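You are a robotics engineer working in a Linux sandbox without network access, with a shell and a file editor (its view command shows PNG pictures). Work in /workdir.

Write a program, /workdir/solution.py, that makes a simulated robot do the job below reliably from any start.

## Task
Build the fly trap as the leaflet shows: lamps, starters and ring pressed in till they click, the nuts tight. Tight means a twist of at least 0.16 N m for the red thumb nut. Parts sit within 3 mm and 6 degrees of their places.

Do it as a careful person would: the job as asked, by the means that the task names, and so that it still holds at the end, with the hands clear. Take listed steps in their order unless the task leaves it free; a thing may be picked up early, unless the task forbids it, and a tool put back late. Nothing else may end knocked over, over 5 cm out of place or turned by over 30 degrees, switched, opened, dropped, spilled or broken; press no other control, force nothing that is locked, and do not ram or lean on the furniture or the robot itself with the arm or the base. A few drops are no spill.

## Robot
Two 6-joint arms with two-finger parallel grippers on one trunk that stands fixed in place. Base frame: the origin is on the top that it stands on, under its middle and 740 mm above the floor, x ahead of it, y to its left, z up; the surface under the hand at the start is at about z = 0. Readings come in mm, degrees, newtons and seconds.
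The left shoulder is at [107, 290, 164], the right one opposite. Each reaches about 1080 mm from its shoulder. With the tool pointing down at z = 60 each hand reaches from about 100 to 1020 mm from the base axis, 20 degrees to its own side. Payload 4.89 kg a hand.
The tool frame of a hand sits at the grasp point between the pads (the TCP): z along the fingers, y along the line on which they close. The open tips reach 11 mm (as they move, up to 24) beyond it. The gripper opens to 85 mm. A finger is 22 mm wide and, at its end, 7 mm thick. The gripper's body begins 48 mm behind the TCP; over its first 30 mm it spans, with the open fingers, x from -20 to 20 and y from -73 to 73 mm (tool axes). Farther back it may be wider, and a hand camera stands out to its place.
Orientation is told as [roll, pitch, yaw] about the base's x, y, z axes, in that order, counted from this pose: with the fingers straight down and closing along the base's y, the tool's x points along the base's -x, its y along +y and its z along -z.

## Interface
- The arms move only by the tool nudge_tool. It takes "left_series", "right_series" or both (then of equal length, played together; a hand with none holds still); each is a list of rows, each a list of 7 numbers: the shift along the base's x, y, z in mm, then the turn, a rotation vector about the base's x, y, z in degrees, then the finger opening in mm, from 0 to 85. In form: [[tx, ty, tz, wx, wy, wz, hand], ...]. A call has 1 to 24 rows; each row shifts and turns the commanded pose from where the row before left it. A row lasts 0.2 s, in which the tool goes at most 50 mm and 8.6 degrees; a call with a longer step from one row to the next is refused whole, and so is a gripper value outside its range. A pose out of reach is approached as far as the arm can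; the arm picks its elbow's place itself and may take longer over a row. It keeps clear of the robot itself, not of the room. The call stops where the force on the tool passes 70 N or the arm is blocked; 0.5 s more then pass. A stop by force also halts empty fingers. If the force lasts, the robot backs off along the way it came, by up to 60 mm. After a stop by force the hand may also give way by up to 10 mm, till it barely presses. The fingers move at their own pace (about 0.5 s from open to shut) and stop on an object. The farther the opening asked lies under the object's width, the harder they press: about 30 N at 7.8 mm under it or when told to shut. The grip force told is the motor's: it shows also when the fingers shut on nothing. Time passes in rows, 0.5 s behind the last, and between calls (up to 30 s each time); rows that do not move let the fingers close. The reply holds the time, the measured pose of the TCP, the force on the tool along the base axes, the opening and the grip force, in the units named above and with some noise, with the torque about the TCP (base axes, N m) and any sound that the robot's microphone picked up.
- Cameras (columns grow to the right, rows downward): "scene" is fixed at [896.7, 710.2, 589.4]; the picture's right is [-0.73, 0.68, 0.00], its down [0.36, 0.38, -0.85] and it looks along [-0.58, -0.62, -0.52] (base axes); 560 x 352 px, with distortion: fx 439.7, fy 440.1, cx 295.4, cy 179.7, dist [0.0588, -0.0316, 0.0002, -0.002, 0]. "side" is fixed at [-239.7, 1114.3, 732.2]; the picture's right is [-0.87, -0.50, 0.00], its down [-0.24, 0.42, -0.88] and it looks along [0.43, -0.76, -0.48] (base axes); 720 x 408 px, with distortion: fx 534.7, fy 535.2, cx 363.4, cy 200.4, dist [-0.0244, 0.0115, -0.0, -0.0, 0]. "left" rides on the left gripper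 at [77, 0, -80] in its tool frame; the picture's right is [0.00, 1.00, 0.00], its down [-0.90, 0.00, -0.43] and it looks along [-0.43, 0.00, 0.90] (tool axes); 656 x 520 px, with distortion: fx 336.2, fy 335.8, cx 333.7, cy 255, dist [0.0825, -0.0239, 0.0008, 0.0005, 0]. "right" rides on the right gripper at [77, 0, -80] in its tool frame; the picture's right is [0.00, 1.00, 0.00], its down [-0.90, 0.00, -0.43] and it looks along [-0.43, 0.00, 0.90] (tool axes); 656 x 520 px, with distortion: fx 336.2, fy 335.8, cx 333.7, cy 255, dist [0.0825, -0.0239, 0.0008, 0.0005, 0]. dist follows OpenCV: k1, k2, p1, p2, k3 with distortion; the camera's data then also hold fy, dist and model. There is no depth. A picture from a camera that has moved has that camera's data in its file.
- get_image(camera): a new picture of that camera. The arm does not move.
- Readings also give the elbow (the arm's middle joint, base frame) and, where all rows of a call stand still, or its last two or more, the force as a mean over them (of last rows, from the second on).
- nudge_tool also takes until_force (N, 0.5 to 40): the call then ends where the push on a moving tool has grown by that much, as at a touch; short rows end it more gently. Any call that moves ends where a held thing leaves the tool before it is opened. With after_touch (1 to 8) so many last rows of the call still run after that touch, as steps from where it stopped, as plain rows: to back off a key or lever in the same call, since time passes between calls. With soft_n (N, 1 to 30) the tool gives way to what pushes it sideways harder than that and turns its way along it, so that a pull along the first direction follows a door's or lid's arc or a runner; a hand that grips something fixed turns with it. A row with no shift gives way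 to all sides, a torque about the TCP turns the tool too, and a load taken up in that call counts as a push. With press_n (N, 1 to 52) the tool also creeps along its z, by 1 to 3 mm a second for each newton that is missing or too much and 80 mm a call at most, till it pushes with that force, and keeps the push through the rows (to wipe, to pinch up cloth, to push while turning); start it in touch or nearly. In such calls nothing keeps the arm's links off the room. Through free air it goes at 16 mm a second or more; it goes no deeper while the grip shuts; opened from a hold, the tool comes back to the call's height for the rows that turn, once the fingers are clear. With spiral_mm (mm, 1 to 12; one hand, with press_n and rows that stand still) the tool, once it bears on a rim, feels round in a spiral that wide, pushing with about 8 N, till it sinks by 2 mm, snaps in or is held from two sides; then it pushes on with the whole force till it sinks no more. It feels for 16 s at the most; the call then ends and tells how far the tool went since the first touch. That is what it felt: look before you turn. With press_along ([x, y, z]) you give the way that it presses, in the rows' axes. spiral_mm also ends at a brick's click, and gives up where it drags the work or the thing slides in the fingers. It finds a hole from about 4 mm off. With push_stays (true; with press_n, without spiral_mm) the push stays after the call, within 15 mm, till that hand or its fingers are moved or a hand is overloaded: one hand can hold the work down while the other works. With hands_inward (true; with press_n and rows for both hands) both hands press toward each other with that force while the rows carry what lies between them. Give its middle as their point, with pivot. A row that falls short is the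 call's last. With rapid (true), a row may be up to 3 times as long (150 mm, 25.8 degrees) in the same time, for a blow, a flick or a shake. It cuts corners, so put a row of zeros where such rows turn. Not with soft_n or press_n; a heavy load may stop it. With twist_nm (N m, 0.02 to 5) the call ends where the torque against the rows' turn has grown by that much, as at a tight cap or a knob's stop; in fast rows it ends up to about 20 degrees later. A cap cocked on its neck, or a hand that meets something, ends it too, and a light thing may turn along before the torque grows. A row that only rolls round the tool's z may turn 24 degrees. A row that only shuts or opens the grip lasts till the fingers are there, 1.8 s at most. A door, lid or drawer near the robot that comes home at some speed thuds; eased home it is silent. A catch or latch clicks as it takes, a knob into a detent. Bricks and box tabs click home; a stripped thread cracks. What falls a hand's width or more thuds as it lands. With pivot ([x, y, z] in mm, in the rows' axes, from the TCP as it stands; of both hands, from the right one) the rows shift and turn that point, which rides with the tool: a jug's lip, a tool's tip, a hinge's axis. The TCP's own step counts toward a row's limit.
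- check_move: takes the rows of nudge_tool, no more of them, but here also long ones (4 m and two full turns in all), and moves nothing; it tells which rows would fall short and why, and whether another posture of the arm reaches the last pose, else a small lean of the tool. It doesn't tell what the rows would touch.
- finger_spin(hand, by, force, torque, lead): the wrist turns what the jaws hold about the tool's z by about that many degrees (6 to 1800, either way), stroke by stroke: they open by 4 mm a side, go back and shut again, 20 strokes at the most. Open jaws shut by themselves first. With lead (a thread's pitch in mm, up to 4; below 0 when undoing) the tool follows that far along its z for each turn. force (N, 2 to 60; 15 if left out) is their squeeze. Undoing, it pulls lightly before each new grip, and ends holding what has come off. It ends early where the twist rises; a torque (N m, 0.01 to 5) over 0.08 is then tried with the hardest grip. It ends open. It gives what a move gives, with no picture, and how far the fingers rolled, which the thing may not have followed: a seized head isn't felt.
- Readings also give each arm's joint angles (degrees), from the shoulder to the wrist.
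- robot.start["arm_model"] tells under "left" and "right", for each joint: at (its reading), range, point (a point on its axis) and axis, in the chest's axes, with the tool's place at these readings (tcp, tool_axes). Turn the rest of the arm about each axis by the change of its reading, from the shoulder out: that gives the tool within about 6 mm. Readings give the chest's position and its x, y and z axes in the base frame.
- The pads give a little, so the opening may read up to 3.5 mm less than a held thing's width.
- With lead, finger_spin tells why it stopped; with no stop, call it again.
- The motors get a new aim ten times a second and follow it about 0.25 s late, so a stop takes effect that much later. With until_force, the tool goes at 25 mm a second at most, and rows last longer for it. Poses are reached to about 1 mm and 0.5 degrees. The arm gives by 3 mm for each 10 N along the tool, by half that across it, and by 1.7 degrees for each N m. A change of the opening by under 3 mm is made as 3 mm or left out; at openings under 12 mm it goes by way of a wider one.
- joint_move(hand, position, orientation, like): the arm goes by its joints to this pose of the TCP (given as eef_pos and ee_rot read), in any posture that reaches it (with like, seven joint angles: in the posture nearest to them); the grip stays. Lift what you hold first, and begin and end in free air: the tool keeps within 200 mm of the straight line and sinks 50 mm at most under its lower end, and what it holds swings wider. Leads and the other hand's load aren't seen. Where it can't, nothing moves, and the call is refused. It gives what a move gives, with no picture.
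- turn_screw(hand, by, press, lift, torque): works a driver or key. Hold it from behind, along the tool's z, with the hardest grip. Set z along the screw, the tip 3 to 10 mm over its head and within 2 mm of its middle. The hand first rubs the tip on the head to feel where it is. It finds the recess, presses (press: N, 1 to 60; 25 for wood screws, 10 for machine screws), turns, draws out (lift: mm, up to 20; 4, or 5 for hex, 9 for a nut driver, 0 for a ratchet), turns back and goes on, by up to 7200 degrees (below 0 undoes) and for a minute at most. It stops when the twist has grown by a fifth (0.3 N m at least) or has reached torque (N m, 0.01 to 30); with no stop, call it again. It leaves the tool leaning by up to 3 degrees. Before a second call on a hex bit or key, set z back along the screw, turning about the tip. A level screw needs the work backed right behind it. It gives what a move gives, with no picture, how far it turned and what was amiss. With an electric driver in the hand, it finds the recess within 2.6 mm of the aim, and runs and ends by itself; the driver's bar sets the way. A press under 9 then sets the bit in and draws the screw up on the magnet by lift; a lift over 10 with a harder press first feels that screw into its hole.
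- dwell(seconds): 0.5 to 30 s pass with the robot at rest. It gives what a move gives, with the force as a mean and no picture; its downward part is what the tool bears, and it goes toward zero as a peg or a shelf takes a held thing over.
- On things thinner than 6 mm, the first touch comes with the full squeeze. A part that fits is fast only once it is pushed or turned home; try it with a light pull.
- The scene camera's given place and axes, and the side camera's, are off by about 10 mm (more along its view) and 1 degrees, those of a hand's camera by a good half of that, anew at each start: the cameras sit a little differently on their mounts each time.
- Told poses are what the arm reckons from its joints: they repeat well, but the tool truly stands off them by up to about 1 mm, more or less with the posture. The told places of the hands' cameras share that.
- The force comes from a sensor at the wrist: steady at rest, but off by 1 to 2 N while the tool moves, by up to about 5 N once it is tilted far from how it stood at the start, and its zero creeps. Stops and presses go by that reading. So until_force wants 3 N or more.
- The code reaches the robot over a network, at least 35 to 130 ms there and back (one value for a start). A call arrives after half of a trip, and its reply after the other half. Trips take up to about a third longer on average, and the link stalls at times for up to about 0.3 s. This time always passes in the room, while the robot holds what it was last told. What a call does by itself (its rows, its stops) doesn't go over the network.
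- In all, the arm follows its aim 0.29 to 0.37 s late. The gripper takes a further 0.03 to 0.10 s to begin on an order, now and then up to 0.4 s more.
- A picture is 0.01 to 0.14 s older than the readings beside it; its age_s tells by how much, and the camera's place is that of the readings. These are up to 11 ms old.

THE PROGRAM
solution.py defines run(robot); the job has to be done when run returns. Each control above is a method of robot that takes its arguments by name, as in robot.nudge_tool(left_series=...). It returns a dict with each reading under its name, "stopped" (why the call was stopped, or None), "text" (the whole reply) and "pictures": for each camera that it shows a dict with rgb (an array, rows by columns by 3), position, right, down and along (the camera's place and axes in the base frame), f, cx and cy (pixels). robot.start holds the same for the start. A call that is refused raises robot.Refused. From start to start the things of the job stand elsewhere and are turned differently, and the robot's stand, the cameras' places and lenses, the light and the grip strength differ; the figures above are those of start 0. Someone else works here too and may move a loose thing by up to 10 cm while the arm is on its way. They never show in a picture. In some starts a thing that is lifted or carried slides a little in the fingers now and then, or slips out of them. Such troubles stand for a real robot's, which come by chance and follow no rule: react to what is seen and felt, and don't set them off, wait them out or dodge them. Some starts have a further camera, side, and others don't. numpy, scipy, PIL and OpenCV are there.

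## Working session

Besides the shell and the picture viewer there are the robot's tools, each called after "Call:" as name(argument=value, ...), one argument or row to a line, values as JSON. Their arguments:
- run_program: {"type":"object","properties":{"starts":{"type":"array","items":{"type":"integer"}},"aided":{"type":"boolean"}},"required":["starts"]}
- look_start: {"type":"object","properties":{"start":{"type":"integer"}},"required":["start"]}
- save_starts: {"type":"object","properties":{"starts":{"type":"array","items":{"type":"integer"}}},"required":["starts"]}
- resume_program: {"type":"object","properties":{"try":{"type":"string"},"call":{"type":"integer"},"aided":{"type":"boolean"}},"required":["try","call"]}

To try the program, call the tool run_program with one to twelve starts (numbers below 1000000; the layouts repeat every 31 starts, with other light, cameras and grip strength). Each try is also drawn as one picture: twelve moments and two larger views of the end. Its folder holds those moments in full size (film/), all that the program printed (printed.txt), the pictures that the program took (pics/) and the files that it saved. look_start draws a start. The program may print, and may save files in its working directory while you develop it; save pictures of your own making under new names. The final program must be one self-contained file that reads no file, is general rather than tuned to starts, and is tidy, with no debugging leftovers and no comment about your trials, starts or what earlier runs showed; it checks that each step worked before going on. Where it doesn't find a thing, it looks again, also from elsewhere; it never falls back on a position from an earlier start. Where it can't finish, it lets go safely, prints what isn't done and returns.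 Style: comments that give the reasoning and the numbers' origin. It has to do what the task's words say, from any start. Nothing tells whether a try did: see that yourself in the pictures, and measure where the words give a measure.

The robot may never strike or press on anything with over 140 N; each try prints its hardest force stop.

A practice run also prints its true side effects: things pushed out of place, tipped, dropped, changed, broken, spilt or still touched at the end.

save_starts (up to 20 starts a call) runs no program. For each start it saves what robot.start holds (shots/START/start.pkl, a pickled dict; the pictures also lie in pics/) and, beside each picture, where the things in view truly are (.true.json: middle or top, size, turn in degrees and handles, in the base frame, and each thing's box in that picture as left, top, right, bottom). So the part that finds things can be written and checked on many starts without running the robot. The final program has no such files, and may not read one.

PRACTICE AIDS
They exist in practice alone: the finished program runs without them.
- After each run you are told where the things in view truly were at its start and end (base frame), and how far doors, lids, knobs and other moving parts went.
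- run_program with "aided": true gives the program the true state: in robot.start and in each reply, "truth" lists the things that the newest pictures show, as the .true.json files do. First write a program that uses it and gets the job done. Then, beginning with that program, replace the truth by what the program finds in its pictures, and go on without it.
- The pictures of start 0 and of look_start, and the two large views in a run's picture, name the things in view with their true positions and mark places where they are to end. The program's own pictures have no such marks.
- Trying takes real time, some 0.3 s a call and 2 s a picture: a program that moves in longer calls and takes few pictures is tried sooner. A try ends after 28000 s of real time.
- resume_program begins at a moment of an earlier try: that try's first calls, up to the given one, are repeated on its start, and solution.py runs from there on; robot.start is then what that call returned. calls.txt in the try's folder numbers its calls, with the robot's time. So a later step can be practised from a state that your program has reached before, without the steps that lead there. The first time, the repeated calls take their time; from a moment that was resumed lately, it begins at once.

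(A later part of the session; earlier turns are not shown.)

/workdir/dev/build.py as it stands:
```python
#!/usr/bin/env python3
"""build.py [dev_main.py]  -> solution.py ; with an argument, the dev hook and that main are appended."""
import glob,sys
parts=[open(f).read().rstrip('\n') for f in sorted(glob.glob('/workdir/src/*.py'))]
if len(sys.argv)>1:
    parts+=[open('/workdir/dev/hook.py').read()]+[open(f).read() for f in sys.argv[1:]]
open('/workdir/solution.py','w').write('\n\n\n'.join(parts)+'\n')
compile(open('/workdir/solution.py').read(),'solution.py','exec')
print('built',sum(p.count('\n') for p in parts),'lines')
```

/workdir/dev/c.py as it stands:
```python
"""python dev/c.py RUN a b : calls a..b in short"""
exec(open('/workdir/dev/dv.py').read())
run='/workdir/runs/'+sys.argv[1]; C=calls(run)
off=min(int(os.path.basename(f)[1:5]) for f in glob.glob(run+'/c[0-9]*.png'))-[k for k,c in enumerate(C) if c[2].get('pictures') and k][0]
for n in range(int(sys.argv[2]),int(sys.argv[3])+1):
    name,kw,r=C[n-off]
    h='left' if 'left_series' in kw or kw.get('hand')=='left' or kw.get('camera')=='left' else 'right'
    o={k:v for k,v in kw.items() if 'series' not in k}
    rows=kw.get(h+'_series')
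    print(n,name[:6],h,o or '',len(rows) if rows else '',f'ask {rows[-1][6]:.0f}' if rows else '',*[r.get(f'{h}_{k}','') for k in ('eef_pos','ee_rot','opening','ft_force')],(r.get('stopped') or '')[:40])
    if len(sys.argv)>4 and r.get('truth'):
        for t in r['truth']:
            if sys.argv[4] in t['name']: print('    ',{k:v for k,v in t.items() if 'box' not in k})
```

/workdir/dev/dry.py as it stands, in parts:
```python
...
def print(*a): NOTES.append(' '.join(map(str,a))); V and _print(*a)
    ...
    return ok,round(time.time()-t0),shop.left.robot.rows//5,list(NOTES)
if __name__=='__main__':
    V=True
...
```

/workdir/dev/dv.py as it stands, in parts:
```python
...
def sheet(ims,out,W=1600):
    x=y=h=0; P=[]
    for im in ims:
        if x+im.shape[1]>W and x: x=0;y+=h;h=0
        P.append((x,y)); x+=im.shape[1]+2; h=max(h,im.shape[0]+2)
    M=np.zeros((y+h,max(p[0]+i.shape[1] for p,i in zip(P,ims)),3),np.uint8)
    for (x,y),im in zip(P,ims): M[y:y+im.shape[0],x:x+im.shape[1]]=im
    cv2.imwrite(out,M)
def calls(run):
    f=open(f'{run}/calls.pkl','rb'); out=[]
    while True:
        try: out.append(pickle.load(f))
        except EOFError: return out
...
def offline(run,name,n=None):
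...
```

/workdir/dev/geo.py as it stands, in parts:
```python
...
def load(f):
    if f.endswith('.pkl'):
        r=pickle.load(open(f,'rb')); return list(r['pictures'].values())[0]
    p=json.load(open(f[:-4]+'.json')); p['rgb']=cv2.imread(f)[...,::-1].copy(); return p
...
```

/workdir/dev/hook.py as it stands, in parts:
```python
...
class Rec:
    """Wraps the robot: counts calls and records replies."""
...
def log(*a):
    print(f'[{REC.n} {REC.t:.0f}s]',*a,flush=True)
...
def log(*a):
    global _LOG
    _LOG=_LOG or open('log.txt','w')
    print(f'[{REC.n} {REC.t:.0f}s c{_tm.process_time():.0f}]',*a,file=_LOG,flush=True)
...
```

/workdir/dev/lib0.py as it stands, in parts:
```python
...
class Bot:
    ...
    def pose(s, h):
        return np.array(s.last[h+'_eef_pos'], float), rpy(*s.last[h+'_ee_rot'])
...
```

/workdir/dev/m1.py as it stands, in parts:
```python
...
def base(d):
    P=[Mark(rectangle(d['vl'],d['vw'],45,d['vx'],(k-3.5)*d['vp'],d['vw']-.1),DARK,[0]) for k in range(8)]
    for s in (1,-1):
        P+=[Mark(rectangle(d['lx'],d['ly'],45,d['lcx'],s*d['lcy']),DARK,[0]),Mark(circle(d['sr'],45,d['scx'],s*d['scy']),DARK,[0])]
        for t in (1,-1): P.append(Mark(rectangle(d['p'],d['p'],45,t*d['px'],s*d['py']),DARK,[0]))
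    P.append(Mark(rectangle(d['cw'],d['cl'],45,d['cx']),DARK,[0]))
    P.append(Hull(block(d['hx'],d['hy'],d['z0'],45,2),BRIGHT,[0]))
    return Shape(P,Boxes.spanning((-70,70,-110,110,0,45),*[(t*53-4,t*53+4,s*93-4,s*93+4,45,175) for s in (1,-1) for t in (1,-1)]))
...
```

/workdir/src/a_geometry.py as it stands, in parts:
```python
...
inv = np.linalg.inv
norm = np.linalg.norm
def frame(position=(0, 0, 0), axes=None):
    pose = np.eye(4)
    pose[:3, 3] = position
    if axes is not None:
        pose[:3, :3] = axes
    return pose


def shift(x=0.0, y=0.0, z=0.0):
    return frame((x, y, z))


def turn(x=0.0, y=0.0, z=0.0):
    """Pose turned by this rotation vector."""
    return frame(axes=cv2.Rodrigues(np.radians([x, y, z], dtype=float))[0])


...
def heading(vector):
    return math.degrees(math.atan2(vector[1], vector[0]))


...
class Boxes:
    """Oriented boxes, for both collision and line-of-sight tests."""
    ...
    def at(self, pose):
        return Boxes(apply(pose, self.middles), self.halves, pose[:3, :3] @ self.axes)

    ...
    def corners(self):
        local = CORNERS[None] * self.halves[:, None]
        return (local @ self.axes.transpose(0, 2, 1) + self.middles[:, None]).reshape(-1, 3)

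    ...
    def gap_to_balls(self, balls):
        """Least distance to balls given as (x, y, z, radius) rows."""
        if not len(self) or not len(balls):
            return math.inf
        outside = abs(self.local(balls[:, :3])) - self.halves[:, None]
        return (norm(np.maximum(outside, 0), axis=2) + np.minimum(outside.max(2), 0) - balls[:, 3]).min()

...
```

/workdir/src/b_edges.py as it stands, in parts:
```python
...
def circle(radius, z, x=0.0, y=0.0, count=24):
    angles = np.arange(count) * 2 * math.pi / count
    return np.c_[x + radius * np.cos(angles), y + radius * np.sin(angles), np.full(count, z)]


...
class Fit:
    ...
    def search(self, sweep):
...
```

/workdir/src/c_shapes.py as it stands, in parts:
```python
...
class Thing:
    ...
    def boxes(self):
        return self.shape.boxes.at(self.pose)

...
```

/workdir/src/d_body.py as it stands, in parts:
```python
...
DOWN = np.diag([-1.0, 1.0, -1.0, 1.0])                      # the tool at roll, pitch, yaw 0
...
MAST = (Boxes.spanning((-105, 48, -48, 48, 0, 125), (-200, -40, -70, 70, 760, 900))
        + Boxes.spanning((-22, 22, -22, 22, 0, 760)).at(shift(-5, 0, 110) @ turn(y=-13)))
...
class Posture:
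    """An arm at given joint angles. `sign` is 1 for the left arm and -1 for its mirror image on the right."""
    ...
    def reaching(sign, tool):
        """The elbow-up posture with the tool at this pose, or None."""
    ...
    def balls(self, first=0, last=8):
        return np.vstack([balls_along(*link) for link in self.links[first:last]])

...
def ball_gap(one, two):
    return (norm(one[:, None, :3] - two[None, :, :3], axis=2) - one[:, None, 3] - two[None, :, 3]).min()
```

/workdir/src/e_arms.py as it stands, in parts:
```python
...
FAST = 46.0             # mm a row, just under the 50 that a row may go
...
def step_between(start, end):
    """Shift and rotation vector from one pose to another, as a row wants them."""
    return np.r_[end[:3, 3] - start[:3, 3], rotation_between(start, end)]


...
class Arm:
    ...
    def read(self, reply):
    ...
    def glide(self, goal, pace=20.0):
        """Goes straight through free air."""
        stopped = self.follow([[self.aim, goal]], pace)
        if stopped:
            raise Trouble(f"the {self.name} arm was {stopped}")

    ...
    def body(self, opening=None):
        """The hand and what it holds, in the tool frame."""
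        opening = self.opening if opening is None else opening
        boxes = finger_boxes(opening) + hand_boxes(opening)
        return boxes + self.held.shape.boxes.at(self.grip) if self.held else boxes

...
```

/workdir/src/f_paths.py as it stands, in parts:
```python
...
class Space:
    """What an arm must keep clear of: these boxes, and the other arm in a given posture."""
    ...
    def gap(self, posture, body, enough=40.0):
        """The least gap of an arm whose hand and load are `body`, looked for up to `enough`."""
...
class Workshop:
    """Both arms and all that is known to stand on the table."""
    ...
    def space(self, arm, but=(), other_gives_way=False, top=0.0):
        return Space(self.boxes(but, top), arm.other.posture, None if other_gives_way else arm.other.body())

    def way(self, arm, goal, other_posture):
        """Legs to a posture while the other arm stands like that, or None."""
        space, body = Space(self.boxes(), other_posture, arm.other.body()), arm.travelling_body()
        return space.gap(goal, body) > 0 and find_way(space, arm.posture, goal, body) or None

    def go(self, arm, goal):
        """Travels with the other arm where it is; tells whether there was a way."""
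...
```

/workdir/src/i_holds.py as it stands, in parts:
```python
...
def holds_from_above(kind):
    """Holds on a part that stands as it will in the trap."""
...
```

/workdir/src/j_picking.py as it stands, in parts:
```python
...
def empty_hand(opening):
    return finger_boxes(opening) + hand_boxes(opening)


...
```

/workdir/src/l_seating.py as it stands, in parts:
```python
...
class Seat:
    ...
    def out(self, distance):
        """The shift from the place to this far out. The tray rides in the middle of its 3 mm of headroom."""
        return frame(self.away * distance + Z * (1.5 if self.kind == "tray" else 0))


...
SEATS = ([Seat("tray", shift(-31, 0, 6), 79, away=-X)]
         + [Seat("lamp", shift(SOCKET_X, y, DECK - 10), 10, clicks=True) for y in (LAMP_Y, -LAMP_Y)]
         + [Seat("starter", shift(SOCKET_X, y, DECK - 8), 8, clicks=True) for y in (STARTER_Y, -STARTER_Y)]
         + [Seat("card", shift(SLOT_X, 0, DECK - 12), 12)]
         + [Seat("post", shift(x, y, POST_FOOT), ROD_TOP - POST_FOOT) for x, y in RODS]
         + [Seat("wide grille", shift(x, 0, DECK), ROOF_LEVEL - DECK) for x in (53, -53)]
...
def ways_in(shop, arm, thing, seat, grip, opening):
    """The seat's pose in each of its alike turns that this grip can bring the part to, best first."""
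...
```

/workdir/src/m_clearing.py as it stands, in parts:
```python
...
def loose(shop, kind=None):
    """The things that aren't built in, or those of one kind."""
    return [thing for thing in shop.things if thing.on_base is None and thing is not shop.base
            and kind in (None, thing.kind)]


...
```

```bash
cd /workdir; python - <<'E'
import cv2
im=cv2.imread('runs/024_start6/c0728_left.png'); 
cv2.imwrite('tmp/a.png',cv2.resize(im[130:400,200:470],None,fx=3,fy=3,interpolation=cv2.INTER_CUBIC))
E
python dev/c.py 024_start11 182 189; cat > tmp/t.py <<'E'
exec(open('/workdir/dev/dv.py').read())
C=calls('/workdir/runs/024_start11')
for n in (183,186,187):
    print(C[n][2]['right_joint angles'],[l for l in C[n][2]['text'].split('\n') if 'reach' in l])
C=calls('/workdir/runs/024_start6')
for n in (65,):
    print(C[n][2]['right_joint angles'],[l for l in C[n][2]['text'].split('\n') if 'reach' in l])
E
python tmp/t.py; grep -h "out of reach" runs/024*/log.txt | wc -l
```

```text
182 nudge_ left  6 ask 85 [201.1, 90.2, 422.8] [0.2, 0.2, 16.8] 85.2 [0.0, 0.2, -0.2] 
183 nudge_ right  8 ask 35 [137.7, 302.8, 69.6] [1.3, -36.5, 79.3] 35.6 [-0.7, -0.4, -0.9] 
184 nudge_ right  2 ask 35 [137.5, 302.7, 69.4] [1.2, -36.5, 79.3] 35.6 [-0.9, -0.5, -0.8] 
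185 get_im right {'camera': 'right'}       
186 nudge_ right  3 ask 35 [140.5, 309.3, 64.3] [0.9, -36.9, 79.5] 35.6 [-0.5, -0.7, -0.6] 
187 nudge_ right {'until_force': 6} 14 ask 35 [140.6, 309.3, 64.4] [0.9, -36.9, 79.5] 35.6 [-0.7, -0.5, -0.9] 
188 nudge_ right  1 ask 0 [140.6, 309.2, 64.4] [0.9, -36.9, 80.0] 0.0 [-0.6, -0.7, -0.7] 
189 nudge_ right  1 ask 35 [140.6, 309.2, 64.3] [0.9, -36.9, 80.0] 34.8 [-0.5, -0.5, -0.8] 
[71.2, 34.9, 0.0, 106.7, 177.6, 84.0, -6.5] ["right hand out of reach, approached as far as the arm can: row 8 (row 8: the arm would meet the robot's body; short by 10.0 mm and 2.0 degrees)"]
[71.2, 36.2, 0.0, 105.7, 178.4, 84.1, -6.6] ["right hand out of reach, approached as far as the arm can: row 2 (row 2: the arm would meet the robot's body; short by 20.0 mm and 1.0 degrees)"]
[71.2, 36.2, 0.0, 105.7, 178.4, 84.1, -6.6] ["right hand out of reach, approached as far as the arm can: row 1 (row 1: the arm would meet the robot's body; short by 4.0 mm and 0.0 degrees)"]
[-8.2, -45.5, 0.0, 158.3, 106.3, 51.8, -98.3] ["right hand out of reach, approached as far as the arm can: row 15 (row 15: the arm would meet the robot's body; short by 7.0 mm and 2.0 degrees)"]
19
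```

View /workdir/tmp/a.png

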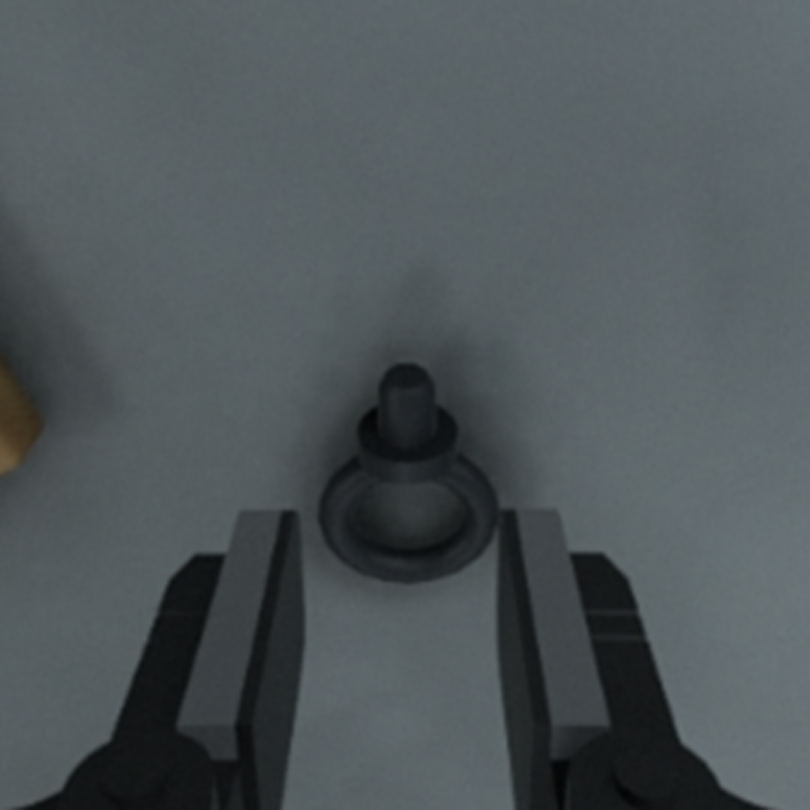

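```bash
cd /workdir; cat > dev/top.py <<'E'
"""top view of states: python dev/top.py run:state ... -> tmp/top.png"""
exec(open('/workdir/dev/dv.py').read())
def top(shop,k=0.5,label=''):
    im=np.full((int(950*k),int(1400*k),3),255,np.uint8)
    def px(p): return np.rint(np.c_[(700-p[:,1])*k,(800-p[:,0])*k]).astype(np.int32)
    for t in shop.things:
        for b in range(len(t.boxes())): cv2.polylines(im,[cv2.convexHull(px(t.boxes()[[b]].corners()))],True,{'tray':(0,120,255),'lamp':(255,0,0),'starter':(0,160,0),'nut':(0,0,255)}.get(t.kind,(60,60,60)),1)
    cv2.polylines(im,[cv2.convexHull(px(MAST[[0]].corners()))],True,(0,0,0),2)
    for s in (1,-1): cv2.circle(im,tuple(px(np.array([[60,420.*s]]))[0].tolist()),int(66*k),(0,0,0),2)
    cv2.line(im,*[tuple(p) for p in px(np.array([[-50,shop.wall],[750,shop.wall]])).tolist()],(0,0,0),1)
    cv2.putText(im,label,(5,15),0,0.5,(0,0,0)); return im
if __name__=='__main__':
    sheet([top(offline(*a.split(':')),label=a) for a in sys.argv[1:]],'/workdir/tmp/top.png',1420)
E
python dev/top.py 024_start3:before0 024_start9:before0 024_start10:before0 024_start13:before0 024_start7:before0 024_start8:before0; cat > tmp/t.py <<'E'
exec(open('/workdir/dev/dv.py').read())
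for r in sorted(glob.glob('/workdir/runs/024*/state_before0.pkl')):
    shop=offline(r.split('/')[-2],'before0')
    print(r.split('/')[-2],min(t.boxes().corners()[:,0].min() for t in shop.things if t.kind in('post','card','wide grille','narrow grille')).round(),shop.base.pose[:2,3],round(heading(shop.base.pose[:3,0])))
for n in (3,9,10,13):
    shop=offline(f'024_start{n}','before0'); t=loose(shop,'tray')[0]
    print(n,t.pose[:3,3],heading(t.pose[:3,0]))
    for arm in shop.arms:
        sp=shop.space(arm,[t],True,-5.)
        print('  ',arm.name,[ (round(sp.gap(Posture.reaching(arm.sign,t.pose@h.pose),empty_hand(h.opening),6),0),len(ways_in(shop,arm,t,SEATS[0],inv(h.pose),h.opening))) for h in holds_from_above('tray')[::2]])
E
python tmp/t.py | sed 's/np.float64//g'
```

```text
024_start1 321.0 [374.74 -49.92] 0
024_start10 325.0 [375.19 -50.04] 0
024_start11 319.0 [374.96 -50.07] 0
024_start13 263.0 [325.17  -0.19] 0
024_start3 340.0 [374.98 -49.98] 0
024_start4 343.0 [375.18  49.75] 0
024_start5 351.0 [ 374.75 -148.73] 0
024_start6 306.0 [374.47 -49.92] 0
024_start7 386.0 [374.66 -49.75] 0
024_start8 335.0 [374.89  50.24] 0
024_start9 341.0 [ 374.12 -100.7 ] 0
3 [ 130.51 -239.98   -0.02] 59.684773890833085
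   left [((-61.0), 0), ((-21.0), 0), ((-42.0), 0), ((1.0), 0), ((-63.0), 0), ((-45.0), 0), ((-79.0), 0), ((-79.0), 0)]
   right [(-inf, 0), (-inf, 0), (-inf, 0), (-inf, 0), (-inf, 0), (-inf, 0), (-inf, 0), (-inf, 0)]
9 [ 252.24 -355.13    0.09] 3.08242690585769
   left [((-37.0), 0), ((-8.0), 0), ((-24.0), 0), (6, 0), ((-39.0), 0), ((-33.0), 0), ((-57.0), 0), ((-57.0), 0)]
   right [(-inf, 0), (-inf, 0), (-inf, 0), (-inf, 0), (-inf, 0), (-inf, 0), (-inf, 0), (-inf, 0)]
10 [ 109.16 -138.35    0.08] -45.83547618825496
   left [((-43.0), 0), ((-21.0), 0), ((-24.0), 0), ((-6.0), 0), ((-68.0), 0), ((-45.0), 0), ((-86.0), 0), ((-68.0), 0)]
   right [((-43.0), 0), ((-21.0), 0), ((-24.0), 0), ((-6.0), 0), ((-68.0), 0), ((-40.0), 0), ((-86.0), 0), ((-68.0), 0)]
13 [  38.39 -290.17   -0.06] 172.08967901059674
   left [((-21.0), 0), ((-21.0), 0), ((-21.0), 0), ((-21.0), 0), ((-16.0), 0), ((-16.0), 0), ((-7.0), 0), ((-7.0), 0)]
   right [(-inf, 0), (-inf, 0), (-inf, 0), (-inf, 0), (-inf, 0), (-inf, 0), (-inf, 0), (-inf, 0)]
```

View /workdir/tmp/top.png

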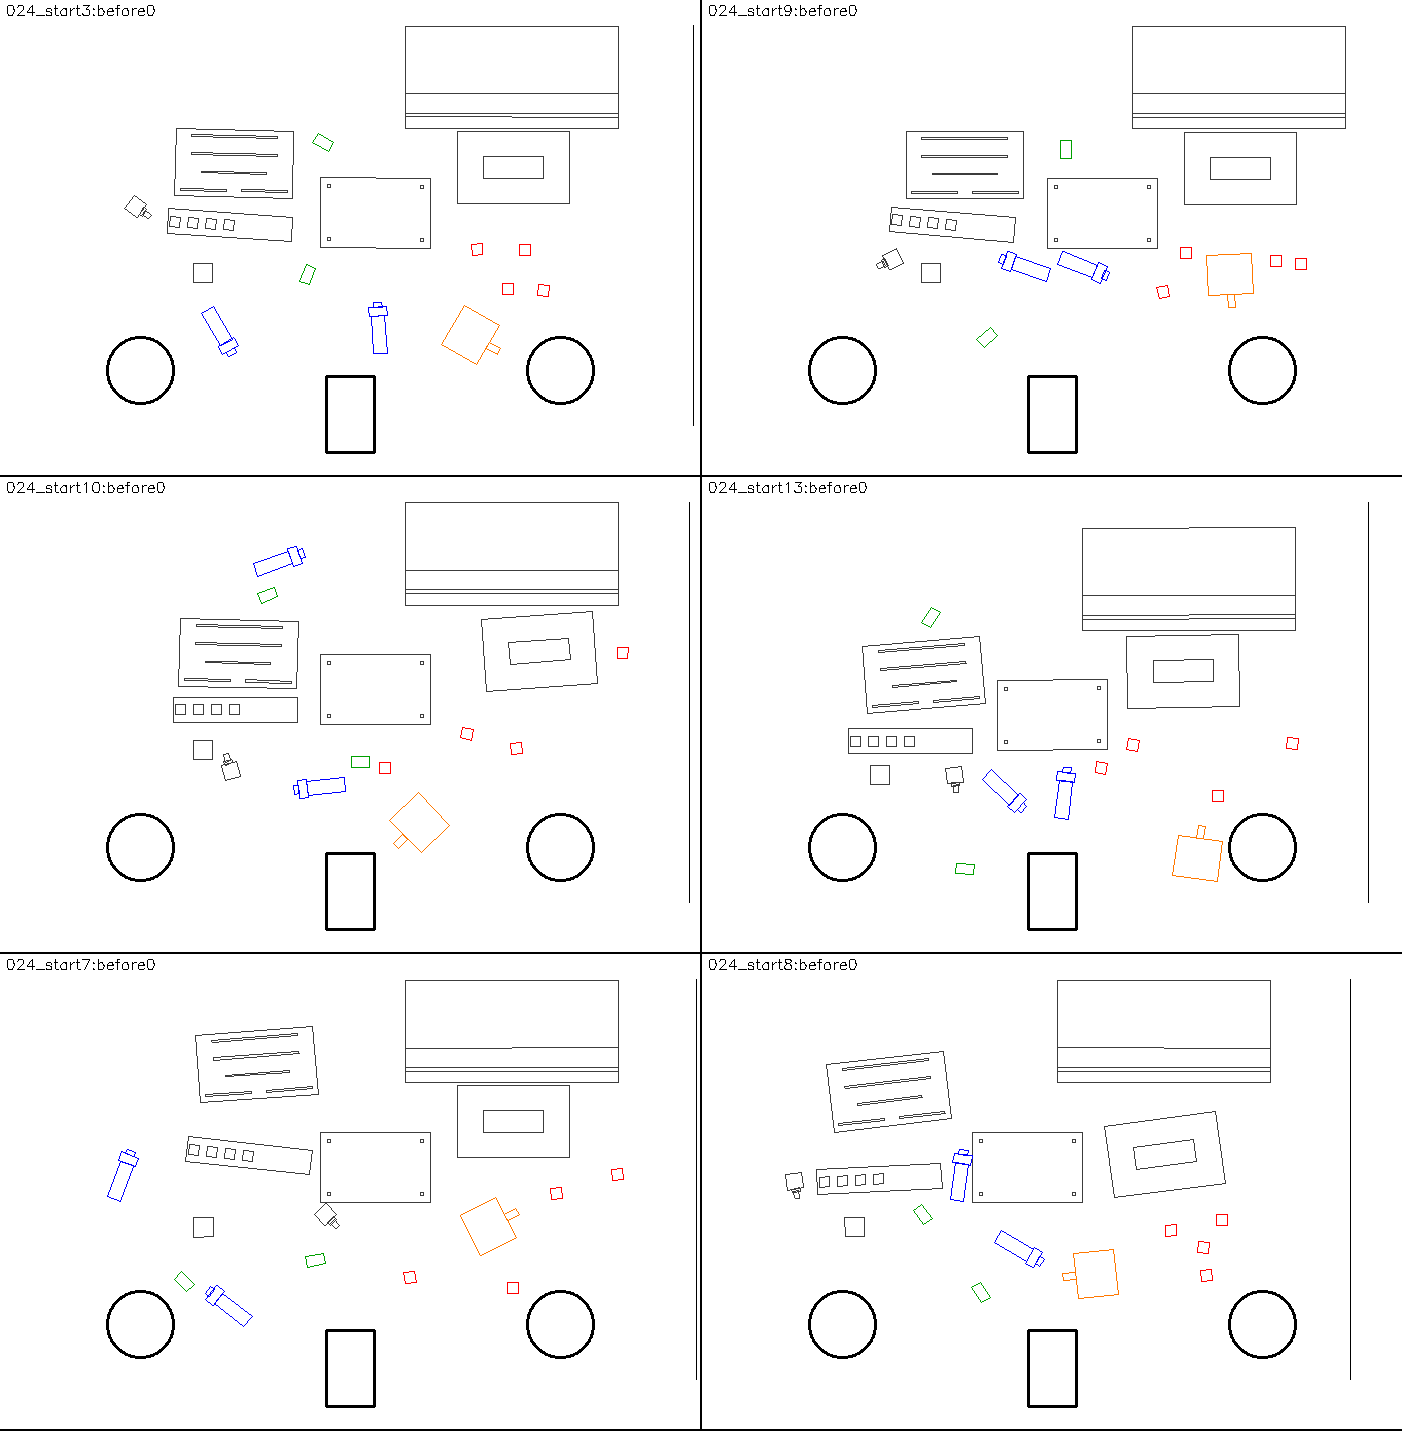

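```bash
cd /workdir; cat > dev/x_body.py <<'E'
def run(robot):
    global REC
    REC=Rec(robot); shop=Workshop(REC); shop.unseen=Boxes(); shop.wall=-900
    for arm in shop.arms: arm.glide(shift(z=380-arm.tool[2,3])@arm.tool,FAST)
    shop.go(shop.left,Posture(1,[-90,-20,95,75,90,0]))
    arm=shop.right; shop.go(arm,Posture(-1,[20,0,90,90,90,0]))
    rng=np.random.default_rng(1); out=[]; space=shop.space(arm); body=arm.body(); n=0
    while n<700:
        near=n%2
        p=(rng.uniform(-20,260),rng.uniform(-260,380),rng.choice([25,25,100,250])) if near else (rng.uniform(20,420),rng.uniform(-650,-150),rng.choice([25,25,100,250,350]))
        a=rng.uniform(0,360); tool=frame(p)@turn(*(rng.uniform(0,50)*turn(z=a)[:3,0]))@turn(z=rng.uniform(0,360))@DOWN
        g=Posture.reaching(-1,tool)
        if g is None or space.gap(g,body)<1: continue
        if near and MAST.gap_to_balls(g.balls(1))>110 and MAST.gap(body.at(tool),70)>60: continue
        if not near and g.joints[2]<135: continue
        legs=shop.way(arm,g,shop.left.posture)
        if not legs: continue
        poses=[q for leg in legs for q in leg]; poses=[poses[int(k)] for k in np.linspace(0,len(poses)-1,min(len(poses),24))]
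        rows=[[float(v) for v in (*step_between(x,y),85)] for x,y in zip(poses,poses[1:])]
        try: r=REC.check_move(right_series=rows)
        except Exception as e: log('refused',e); n+=1; continue
        if n<6: log({k:v for k,v in r.items()})
        out.append((g.joints,poses,r['text'])); n+=1
    _pk.dump(out,open('body.pkl','wb'))
E
python dev/build.py dev/x_body.py
```

```text
built 2287 lines
```

Call:
run_program(
  starts=[0],
)

```text
start 0: the program ran to its end; ended at 101 s after 704 calls; force stops 0; side effects: none; picture: runs/025_start0/film.png
truly, at the start (base frame, mm): wide grille middle [483.0, 280.0, 59.0], turned -90.0 degrees; narrow grille middle [411.0, 341.0, 59.0], turned -90.0 degrees; wide grille middle [519.0, 280.0, 59.0], turned -90.0 degrees; narrow grille middle [411.0, 219.0, 59.0], turned -90.0 degrees; yellow trap card middle [447.0, 280.0, 59.0], turned -90.0 degrees; grooved post middle [347.0, 362.0, 72.0], turned -96.0 degrees; grooved post middle [343.0, 327.0, 72.0], turned -96.0 degrees; grooved post middle [340.0, 291.0, 72.0], turned -96.0 degrees; grooved post middle [336.0, 255.0, 72.0], turned -96.0 degrees; fly trap roof middle [438.0, -331.0, 12.0], turned -97.0 degrees; orange catch tray middle [183.0, -118.0, 10.0], turned -110.0 degrees; blue lamp middle [382.0, 473.0, 8.0], turned 118.0 degrees; lamp starter middle [241.0, 363.0, 11.0], turned -93.0 degrees; blue lamp middle [607.0, 285.0, 8.0], turned -172.0 degrees; lamp starter middle [535.0, 24.0, 11.0], turned 163.0 degrees; red thumb nut middle [229.0, -443.0, 8.0], turned -57.0 degrees
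truly, at the end (base frame, mm): wide grille middle [483.0, 280.0, 59.0], turned -90.0 degrees; narrow grille middle [411.0, 341.0, 59.0], turned -90.0 degrees; wide grille middle [519.0, 280.0, 59.0], turned -90.0 degrees; narrow grille middle [411.0, 219.0, 59.0], turned -90.0 degrees; yellow trap card middle [447.0, 280.0, 59.0], turned -90.0 degrees; grooved post middle [347.0, 362.0, 72.0], turned -96.0 degrees; grooved post middle [343.0, 327.0, 72.0], turned -96.0 degrees; grooved post middle [340.0, 291.0, 72.0], turned -96.0 degrees; grooved post middle [336.0, 255.0, 72.0], turned -96.0 degrees; fly trap roof middle [438.0, -331.0, 12.0], turned -97.0 degrees; orange catch tray middle [183.0, -118.0, 10.0], turned -110.0 degrees; blue lamp middle [382.0, 473.0, 8.0], turned 118.0 degrees; lamp starter middle [241.0, 363.0, 11.0], turned -93.0 degrees; blue lamp middle [607.0, 285.0, 8.0], turned -172.0 degrees; lamp starter middle [535.0, 24.0, 11.0], turned 163.0 degrees; red thumb nut middle [229.0, -443.0, 8.0], turned -57.0 degrees
```

```bash
cd /workdir; head -c 1800 runs/025_start0/log.txt; cat > tmp/t.py <<'E'
exec(open('/workdir/dev/dv.py').read())
import re,collections
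D=pickle.load(open('/workdir/runs/025_start0/body.pkl','rb'))
c=collections.Counter()
for j,p,t in D: c[tuple(sorted(set(re.findall(r'row \d+: ([^;)]*)',t))))]+=1
print(c)
print([t for j,p,t in D if 'body' in t][:3])
E
python tmp/t.py
```

```text
[5 8s c0] {'stopped': None, 'text': 'every row is in reach', 'every row is in reach': '', 'pictures': {}}
[6 8s c0] {'stopped': None, 'text': 'every row is in reach', 'every row is in reach': '', 'pictures': {}}
[7 8s c0] {'stopped': None, 'text': 'every row is in reach', 'every row is in reach': '', 'pictures': {}}
[8 8s c0] {'stopped': None, 'text': 'every row is in reach', 'every row is in reach': '', 'pictures': {}}
[9 8s c1] {'stopped': None, 'text': 'every row is in reach', 'every row is in reach': '', 'pictures': {}}
[10 8s c1] {'stopped': None, 'text': 'every row is in reach', 'every row is in reach': '', 'pictures': {}}
Counter({(): 670, ('the arm would meet the other arm',): 16, ("the arm would meet the robot's body",): 14})
["right hand would fall short: row 23 (row 23: the arm would meet the robot's body; short by 9.0 mm and 0.0 degrees; no clear posture reaches the last pose from here; it does with the tool turned by [6.0, 13.0, -3.0] degrees about the base axes)", "right hand would fall short: row 23 (row 23: the arm would meet the robot's body; short by 7.0 mm and 0.0 degrees; no clear posture reaches the last pose from here; it does with the tool turned by [-8.0, -12.0, -2.0] degrees about the base axes)", "right hand would fall short: row 23 (row 23: the arm would meet the robot's body; short by 11.0 mm and 4.0 degrees; no clear posture reaches the last pose from here; it does with the tool turned by [-9.0, -12.0, -2.0] degrees about the base axes)"]
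```

```bash
cd /workdir; cat > tmp/t.py <<'E'
exec(open('/workdir/dev/dv.py').read())
import re,collections
D=pickle.load(open('/workdir/runs/025_start0/body.pkl','rb'))
L=Posture(1,[-90,-20,95,75,90,0])
def parts(q):
    return np.array([MAST.gap_to_balls(q.balls(k,k+1)) for k in range(1,8)]+[MAST.gap(empty_hand(85).at(q.tool),99)])
for j,p,t in D:
    m=re.search(r'row (\d+): ([^;)]*); short by ([\d.]+)',t)
    if m:
        q=Posture.reaching(-1,p[int(m[1])])
        if 'body' in t: print(m[1],len(p)-1,m[3],q.joints.round(),q.tool[:3,3].round(),parts(q).round(), round(ball_gap(q.balls(4),q.balls(0,3))), round(empty_hand(85).at(q.tool).gap_to_balls(q.balls(0,3))))
        else: print('  other',m[1],len(p)-1,m[3],q.tool[:3,3].round(),round(Space(Boxes(),L,empty_hand(85)).gap(q,empty_hand(85),99)),np.array([ball_gap(q.balls(k,k+1),L.balls()) for k in range(8)]).round(),round(empty_hand(85).at(q.tool).gap_to_balls(L.balls())))
ok=np.array([parts(Posture(-1,j)) for j,p,t in D if 'every' in t])
print(np.sort(ok,0)[:12].round())
E
python tmp/t.py
```

```text
  other 19 23 9.0 [271.  53. 264.] 24 [670. 638. 442. 432. 172. 112.  49.  32.] 118
23 23 9.0 [-50. -16. 160. 144. 104.  64.] [ 261. -538.   25.] [244. 224. 216. 269. 395. 377. 481.  99.] 23 86
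23 23 7.0 [ -61.  -22.  160.  137.   84. -117.] [ 297. -516.   25.] [272. 215. 200. 225. 417. 398. 494.  99.] 23 72
23 23 11.0 [ 45. -56. 157. 109.  88. -99.] [  75. -202.  100.] [210. 225. 515. 343. 237. 186. 170.  95.] 37 10
23 23 5.0 [-28.  -7. 160. 155.  64. 107.] [ 383. -321.   25.] [198. 213. 230. 326. 340. 324. 402.  99.] 22 112
22 23 18.0 [ 89.  38.  95. 138. 114.  76.] [ 41. 251.  26.] [309.  83.  75.  52.  66.  47. 152.  99.] 37 432
23 23 22.0 [-15. -30. 152.  84.  58. 109.] [ 194. -186.  100.] [178. 159. 144. 296. 331. 326. 277.  99.] 37 10
23 23 4.0 [-36. -20. 159. 138.  84. -43.] [ 319. -412.   25.] [213. 173. 161. 265. 357. 340. 421.  99.] 26 57
  other 23 23 3.0 [230. 298.  25.] 2 [670. 646. 283. 273. 172. 119.  23.  20.] 10
  other 21 23 40.0 [115. 306. 160.] 8 [670. 672. 372. 363. 193. 192. 139. 104.] 16
23 23 20.0 [  72.   39.   86.  123.   90. -128.] [142. 271.  25.] [268.  76.  63. 177. 161. 143. 208.  99.] 37 423
  other 23 23 46.0 [ 42. 228. 250.] 5 [670. 679. 361. 318.  21.  13. 111. 139.] 61
22 23 7.0 [-113.  -16.  153.  100.   74. -135.] [ 210. -584.   40.] [312. 392. 286. 302. 488. 537. 564.  99.] 37 13
  other 22 23 13.0 [ 59.  69. 258.] 21 [670. 674. 397. 387.  44.  33.  32.  29.] 136
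  other 16 23 32.0 [141. 114. 240.] 11 [670. 647. 448. 438. 150. 103.  34.  19.] 56
18 18 6.0 [ 57. -41. 159. 121. 122.  50.] [ 152. -268.  100.] [233. 247. 500. 315. 225. 153. 146.  99.] 30 30
  other 22 23 18.0 [117. 307. 194.] 9 [670. 651. 386. 377. 191. 165.  68.  52.] 17
  other 19 23 18.0 [328.  71. 265.] 20 [670. 636. 421. 411. 175. 110.  42.  29.] 108
  other 23 23 56.0 [194. 137. 250.] 4 [670. 664. 348. 339.  35.  12.  12.  15.] 41
23 23 25.0 [-143.  -60.  159.  111.   84.  100.] [  24. -649.  100.] [312. 413. 372. 338. 365. 480. 535.  99.] 33 11
23 23 5.0 [   6.  -23.  159.  133.   88. -106.] [ 235. -258.   25.] [169. 186. 213. 357. 245. 241. 251.  99.] 25 65
21 23 23.0 [-144.  -40.  140.   80.   81. -152.] [  64. -632.  162.] [312. 430. 364. 355. 414. 531. 579.  99.] 37 22
  other 22 23 8.0 [164. 119. 224.] 12 [670. 668. 354. 346.  46.  37.  38.  48.] 68
  other 16 23 18.0 [121. 149. 240.] 13 [670. 648. 453. 444. 156. 110.  33.  21.] 44
  other 15 23 6.0 [137. 204. 240.] 14 [670. 648. 444. 435. 160. 116.  31.  22.] 48
  other 15 23 8.0 [134. 168. 248.] 9 [670. 657. 464. 455. 150. 113.  27.  17.] 29
  other 23 23 6.0 [176. 206. 100.] 6 [670. 635. 252. 241. 136.  14.  14.  18.] 36
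23 23 5.0 [ 73. -11. 159. 137. 122. -57.] [ 107. -243.   25.] [270. 282. 361. 239. 196. 102.  96.  94.] 25 55
  other 23 23 30.0 [180. 164. 250.] 21 [670. 672. 364. 355.  43.  30.  29.  35.] 39
  other 18 23 66.0 [119. 135. 326.] 20 [670. 679. 417. 398.  30.  28.  32.  33.] 54
[[169.  25.  17.  47.  10.  10.  10.   1.]
 [169.  34.  18.  54.  19.  11.  15.   1.]
 [169.  52.  22.  55.  22.  11.  23.   1.]
 [169.  52.  30.  57.  24.  11.  28.   2.]
 [169.  57.  37.  58.  25.  11.  30.   2.]
 [169.  60.  38.  67.  26.  12.  31.   2.]
 [169.  61.  39.  68.  27.  13.  31.   3.]
 [169.  62.  42.  69.  28.  14.  31.   3.]
 [169.  62.  46.  72.  30.  15.  32.   3.]
 [169.  72.  51.  77.  30.  16.  33.   4.]
 [169.  74.  52.  79.  31.  21.  33.   4.]
 [169.  75.  58.  80.  31.  21.  33.   4.]]
```

```bash
cd /workdir; cat > tmp/t.py <<'E'
exec(open('/workdir/dev/dv.py').read())
import re,collections
D=pickle.load(open('/workdir/runs/025_start0/body.pkl','rb'))
L=Posture(1,[-90,-20,95,75,90,0])
def f(q):
    k=q.links[3]
    return np.r_[empty_hand(85).at(q.tool).gap_to_balls(L.balls(0,1)),k[0],k[1],MAST.gap_to_balls(q.balls(2,4))]
bad=[Posture(-1,j) for j in ([89,38,95,138,114,76],[72,39,86,123,90,-128],[71.2,36.2,105.7,178.4,84.1,-6.6])]
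for q in bad: print(q.joints[:2],f(q).round())
ok=[Posture(-1,j) for j,p,t in D if 'every' in t]
print()
for q in sorted(ok,key=lambda q:f(q)[-1])[:16]: print(q.joints[:2].round(),f(q).round())
print()
for q in sorted(ok,key=lambda q:f(q)[0])[:8]: print(q.joints[:2].round(),f(q).round())
print()
for q in sorted(ok,key=lambda q:np.linalg.norm(q.joints[:2]-[72,38]))[:8]: print(q.joints[:3].round(),f(q).round())
print(np.sort([q.joints[2] for q in ok])[-30:].round())
print(np.sort([empty_hand(85).at(q.tool).gap_to_balls(q.balls(0,3)) for q in ok])[:30].round())
print(np.sort([ball_gap(q.balls(5),q.balls(0,3)) for q in ok])[:30].round())
E
python tmp/t.py
```

```text
[89. 38.] [  33.  -80. -156.  499.   55. -158.  499.   74.]
[72. 39.] [  20.    5. -121.  494.  133. -163.  494.   63.]
[71.2 36.2] [  25.    4. -136.  507.  131. -179.  507.   77.]

[-54. -48.] [ 832.   -8.  -79.  449. -117. -158.  449.   17.]
[-67. -52.] [ 870.   62.  -57.  428.  -62. -110.  428.   18.]
[-46. -45.] [ 784.  -47. -103.  463. -144. -197.  463.   22.]
[-64. -49.] [ 822.   49.  -70.  445.  -72. -129.  445.   30.]
[-81. -51.] [797. 148. -68. 429.  15. -91. 429.  37.]
[-35. -49.] [ 677. -118. -119.  446. -195. -230.  446.   38.]
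[-71. -48.] [ 835.   93.  -74.  448.  -34. -118.  448.   39.]
[-49. -42.] [ 904.  -18. -112.  481. -119. -201.  481.   42.]
[82. 41.] [  54.  -47. -126.  486.   86. -144.  486.   46.]
[80. 40.] [  73.  -34. -127.  491.   99. -151.  491.   51.]
[85. 40.] [  84.  -62. -134.  487.   72. -144.  487.   52.]
[-69. -45.] [ 901.   88.  -89.  466.  -38. -137.  466.   58.]
[-34. -41.] [ 719.  -87. -143.  486. -163. -255.  486.   61.]
[82. 38.] [  52.  -46. -141.  499.   88. -160.  499.   62.]
[82. 38.] [  41.  -47. -143.  500.   86. -161.  500.   63.]
[81. 37.] [  38.  -44. -144.  503.   89. -165.  503.   65.]

[90. 33.] [   9.  -84. -189.  521.   51. -190.  521.  107.]
[85. 33.] [  10.  -65. -176.  520.   70. -187.  520.   94.]
[86. 34.] [  15.  -66. -173.  517.   69. -183.  517.   91.]
[76. 32.] [  19.  -28. -168.  525.  103. -200.  525.   94.]
[85. 35.] [  20.  -63. -164.  512.   72. -176.  512.   82.]
[79. 31.] [  27.  -41. -176.  527.   91. -201.  527.   98.]
[84. 34.] [  32.  -58. -169.  517.   76. -184.  517.   88.]
[80. 33.] [  34.  -45. -170.  522.   88. -192.  522.   91.]

[73. 38. 87.] [ 103.   -4. -130.  501.  125. -169.  501.   67.]
[70. 38. 88.] [  48.   17. -122.  497.  143. -169.  497.   72.]
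[75. 37. 92.] [  37.  -14. -137.  505.  116. -172.  505.   69.]
[75. 37. 94.] [  46.  -15. -135.  502.  115. -169.  502.   66.]
[ 70.  34. 104.] [  37.    3. -147.  516.  130. -192.  516.   87.]
[72. 34. 94.] [  96.   -4. -151.  518.  124. -193.  518.   87.]
[ 76.  36. 106.] [  54.  -22. -143.  508.  109. -175.  508.   71.]
[70. 33. 99.] [  84.    1. -155.  522.  128. -201.  522.   94.]
[157. 157. 157. 157. 157. 157. 158. 158. 158. 158. 158. 158. 158. 158. 158. 158. 158. 158. 158. 158. 159. 159. 159. 159. 159. 159. 159. 159. 159. 160.]
[10. 13. 13. 14. 14. 18. 23. 24. 25. 25. 25. 26. 27. 27. 27. 27. 27. 33. 34. 34. 35. 35. 37. 37. 38. 39. 40. 41. 42. 42.]
[22. 26. 27. 27. 28. 28. 30. 30. 30. 31. 31. 31. 31. 31. 32. 32. 32. 33. 33. 34. 35. 35. 36. 36. 36. 38. 38. 39. 39. 40.]
```

```bash
cd /workdir; grep "^\[43[67] " runs/024_start6/log.txt | cut -c1-200; grep "^\[42[0-9] " runs/024_start6/log.txt | cut -c1-200;  ls runs/024_start6/f0437*; grep -B8 -A1 "slipped" runs/024_start4/log.txt | cut -c1-200; python dev/c.py 024_start4 127 133; grep -B3 "not where" runs/024_start[15]/log.txt | cut -c1-200
```

```text
[437 761s c46]     fit_trap < place_trap [435] [0.77 0.4  0.66 0.59 0.96] 869 [0.38 0.04 0.33 0.   0.11 0.01] +- [0.06 0.05 0.1  0.04 0.05 0.03]
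[437 761s c46]     fit_trap < sight [437] [0.87 0.46 0.42 0.72 0.66] 524 [-0.63  0.55  0.49  0.03 -0.16 -0.11] +- [0.17 0.11 0.19 0.1  0.11 0.1 ]
[437 761s c46]     fit_resting < look_at_seat [435, 437] [0.97 0.52] 199 [-0.29  0.   -0.33  0.1  -0.36  0.09] +- [0.09 2.   0.93 0.2  0.09 0.07]
[437 761s c46]     fit_resting < look_at_seat [435, 437] [0.95 0.85] 330 [-0.22  0.83 -0.45  0.2  -0.32  0.06] +- [0.06 0.26 0.59 0.19 0.06 0.07]
[437 761s c46]     fit_resting < look_at_seat [435, 437] [0.94 0.06] 340 [-0.18  0.31 -0.27 -0.07 -0.18  0.07] +- [0.06 0.48 0.96 0.54 0.06 0.07]
[437 761s c46]   seat out 3.5
[422 738s c45]     fit_trap < place_trap [420] [0.78 0.74 0.37 0.71 0.7 ] 740 [ 1.03 -0.32 -0.78  0.1   0.19  0.02] +- [0.08 0.06 0.2  0.05 0.07 0.05]
[422 738s c45]     fit_trap < sight [422] [0.88 0.64 0.48 0.89 0.78] 501 [-0.64  0.51  0.5   0.08 -0.16 -0.04] +- [0.18 0.1  0.24 0.09 0.11 0.09]
[422 738s c45]     fit_held < measure_grip [420, 422] [0.87 0.91] 389 [ 0.04 -0.11  0.69  0.07 -0.09  0.13] +- [0.11 0.08 0.09 0.04 0.09 0.07]
[427 742s c45]     fit_trap < place_trap [425] [0.77 0.43 0.53 0.73 0.76] 756 [-0.17  0.08 -0.08  0.01  0.07  0.02] +- [0.09 0.06 0.19 0.05 0.07 0.04]
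[427 742s c46]     fit_trap < sight [427] [0.82 0.55 0.49 0.91 0.92] 468 [-0.41  0.53  0.62  0.07 -0.16 -0.11] +- [0.19 0.11 0.24 0.09 0.12 0.09]
[427 742s c46]     fit_held < measure_grip [425, 427] [0.95 0.84] 421 [-0.14  0.25 -0.85  0.05  0.38 -0.07] +- [0.12 0.05 0.12 0.04 0.1  0.05]
[428 743s c46]   hover left watched True [ 52.88  -0.49 157.33  -0.15   0.07   0.09]
runs/024_start6/f0437_fit_resting_435.jpg
runs/024_start6/f0437_fit_trap_435.jpg
runs/024_start6/f0437_fit_trap_437.jpg
[124 209s c18]     fit_resting < look_at_seat [122, 124] [0.58 0.64] 348 [-0.01  0.49 -0.69 -0.24  0.18 -0.01] +- [0.1  0.42 1.03 0.26 0.19 0.58]
[124 209s c18]   seat out 1.2
[124 209s c18] SEAT 2 lamp build_in real 332
[124 209s c18] STATE before2 124
[128 217s c18]     fit_resting < look_again [128] [0.89] 261 [-0.06  0.34  0.06  0.02 -0.   -0.17] +- [0.07 0.25 0.33 0.14 0.15 0.13]
[132 225s c18]   > right nudge_tool ['stopped in row 6 (right hand): the held thing left the tool; the comma']
[132 225s c18] build_in:2105 / take:2072 / wrapper:2293 / pick:1524 / glide:802 / follow:795 / nudge:785
[132 225s c18] STATE trouble132 132
[132 225s c18] PRINT lamp: the lamp slipped out of the fingers
[133 227s c18] Traceback (most recent call last):
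127 nudge_ right  2 ask 50 [216.3, 245.8, 85.4] [0.1, -0.2, 81.2] 50.0 [0.1, -0.6, 0.0] 
128 get_im right {'camera': 'right'}       
129 nudge_ right  3 ask 50 [216.2, 246.6, 53.7] [0.1, 0.0, 81.2] 50.0 [0.2, -0.3, 0.1] 
130 nudge_ right {'until_force': 6} 8 ask 50 [215.8, 246.3, 25.2] [0.1, 0.0, 81.2] 50.0 [-0.2, -0.1, 0.1] 
131 nudge_ right  1 ask 0 [215.9, 246.4, 25.4] [0.1, 0.0, 81.2] 35.9 [-0.3, -0.4, 0.3] 
132 nudge_ right  6 ask 0 [216.0, 246.5, 55.3] [0.1, -0.1, 81.2] 6.1 [-0.1, -0.3, -0.3] stopped in row 6 (right hand): the held 
133 nudge_ right {'until_force': 10} 7 ask 0 [215.9, 246.2, 80.5] [0.1, -0.1, 81.2] 0.0 [0.3, -0.5, -0.2] 
runs/024_start1/log.txt-[128 213s c20]     fit_resting < look_again [128] [0.] 291 [ 0.83  0.15  0.    0.   -0.   -0.32] +- [ 6.27  6.5   0.4   0.15  0.15 11.18]
runs/024_start1/log.txt-[128 213s c20] build_in:2105 / take:2072 / wrapper:2293 / pick:1518
runs/024_start1/log.txt-[128 213s c20] STATE trouble128 128
runs/024_start1/log.txt:[128 213s c20] PRINT lamp: the lamp is not where it was
--
runs/024_start5/log.txt-[184 330s c30]     fit_resting < look_again [184] [0.] 84 [0. 0. 0. 0. 0. 0.] +- [15.   15.    0.4   0.15  0.15 16.  ]
runs/024_start5/log.txt-[184 330s c30] build_in:2105 / take:2072 / wrapper:2293 / pick:1518
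runs/024_start5/log.txt-[184 330s c30] STATE trouble184 184
runs/024_start5/log.txt:[184 330s c30] PRINT starter: the starter is not where it was
```

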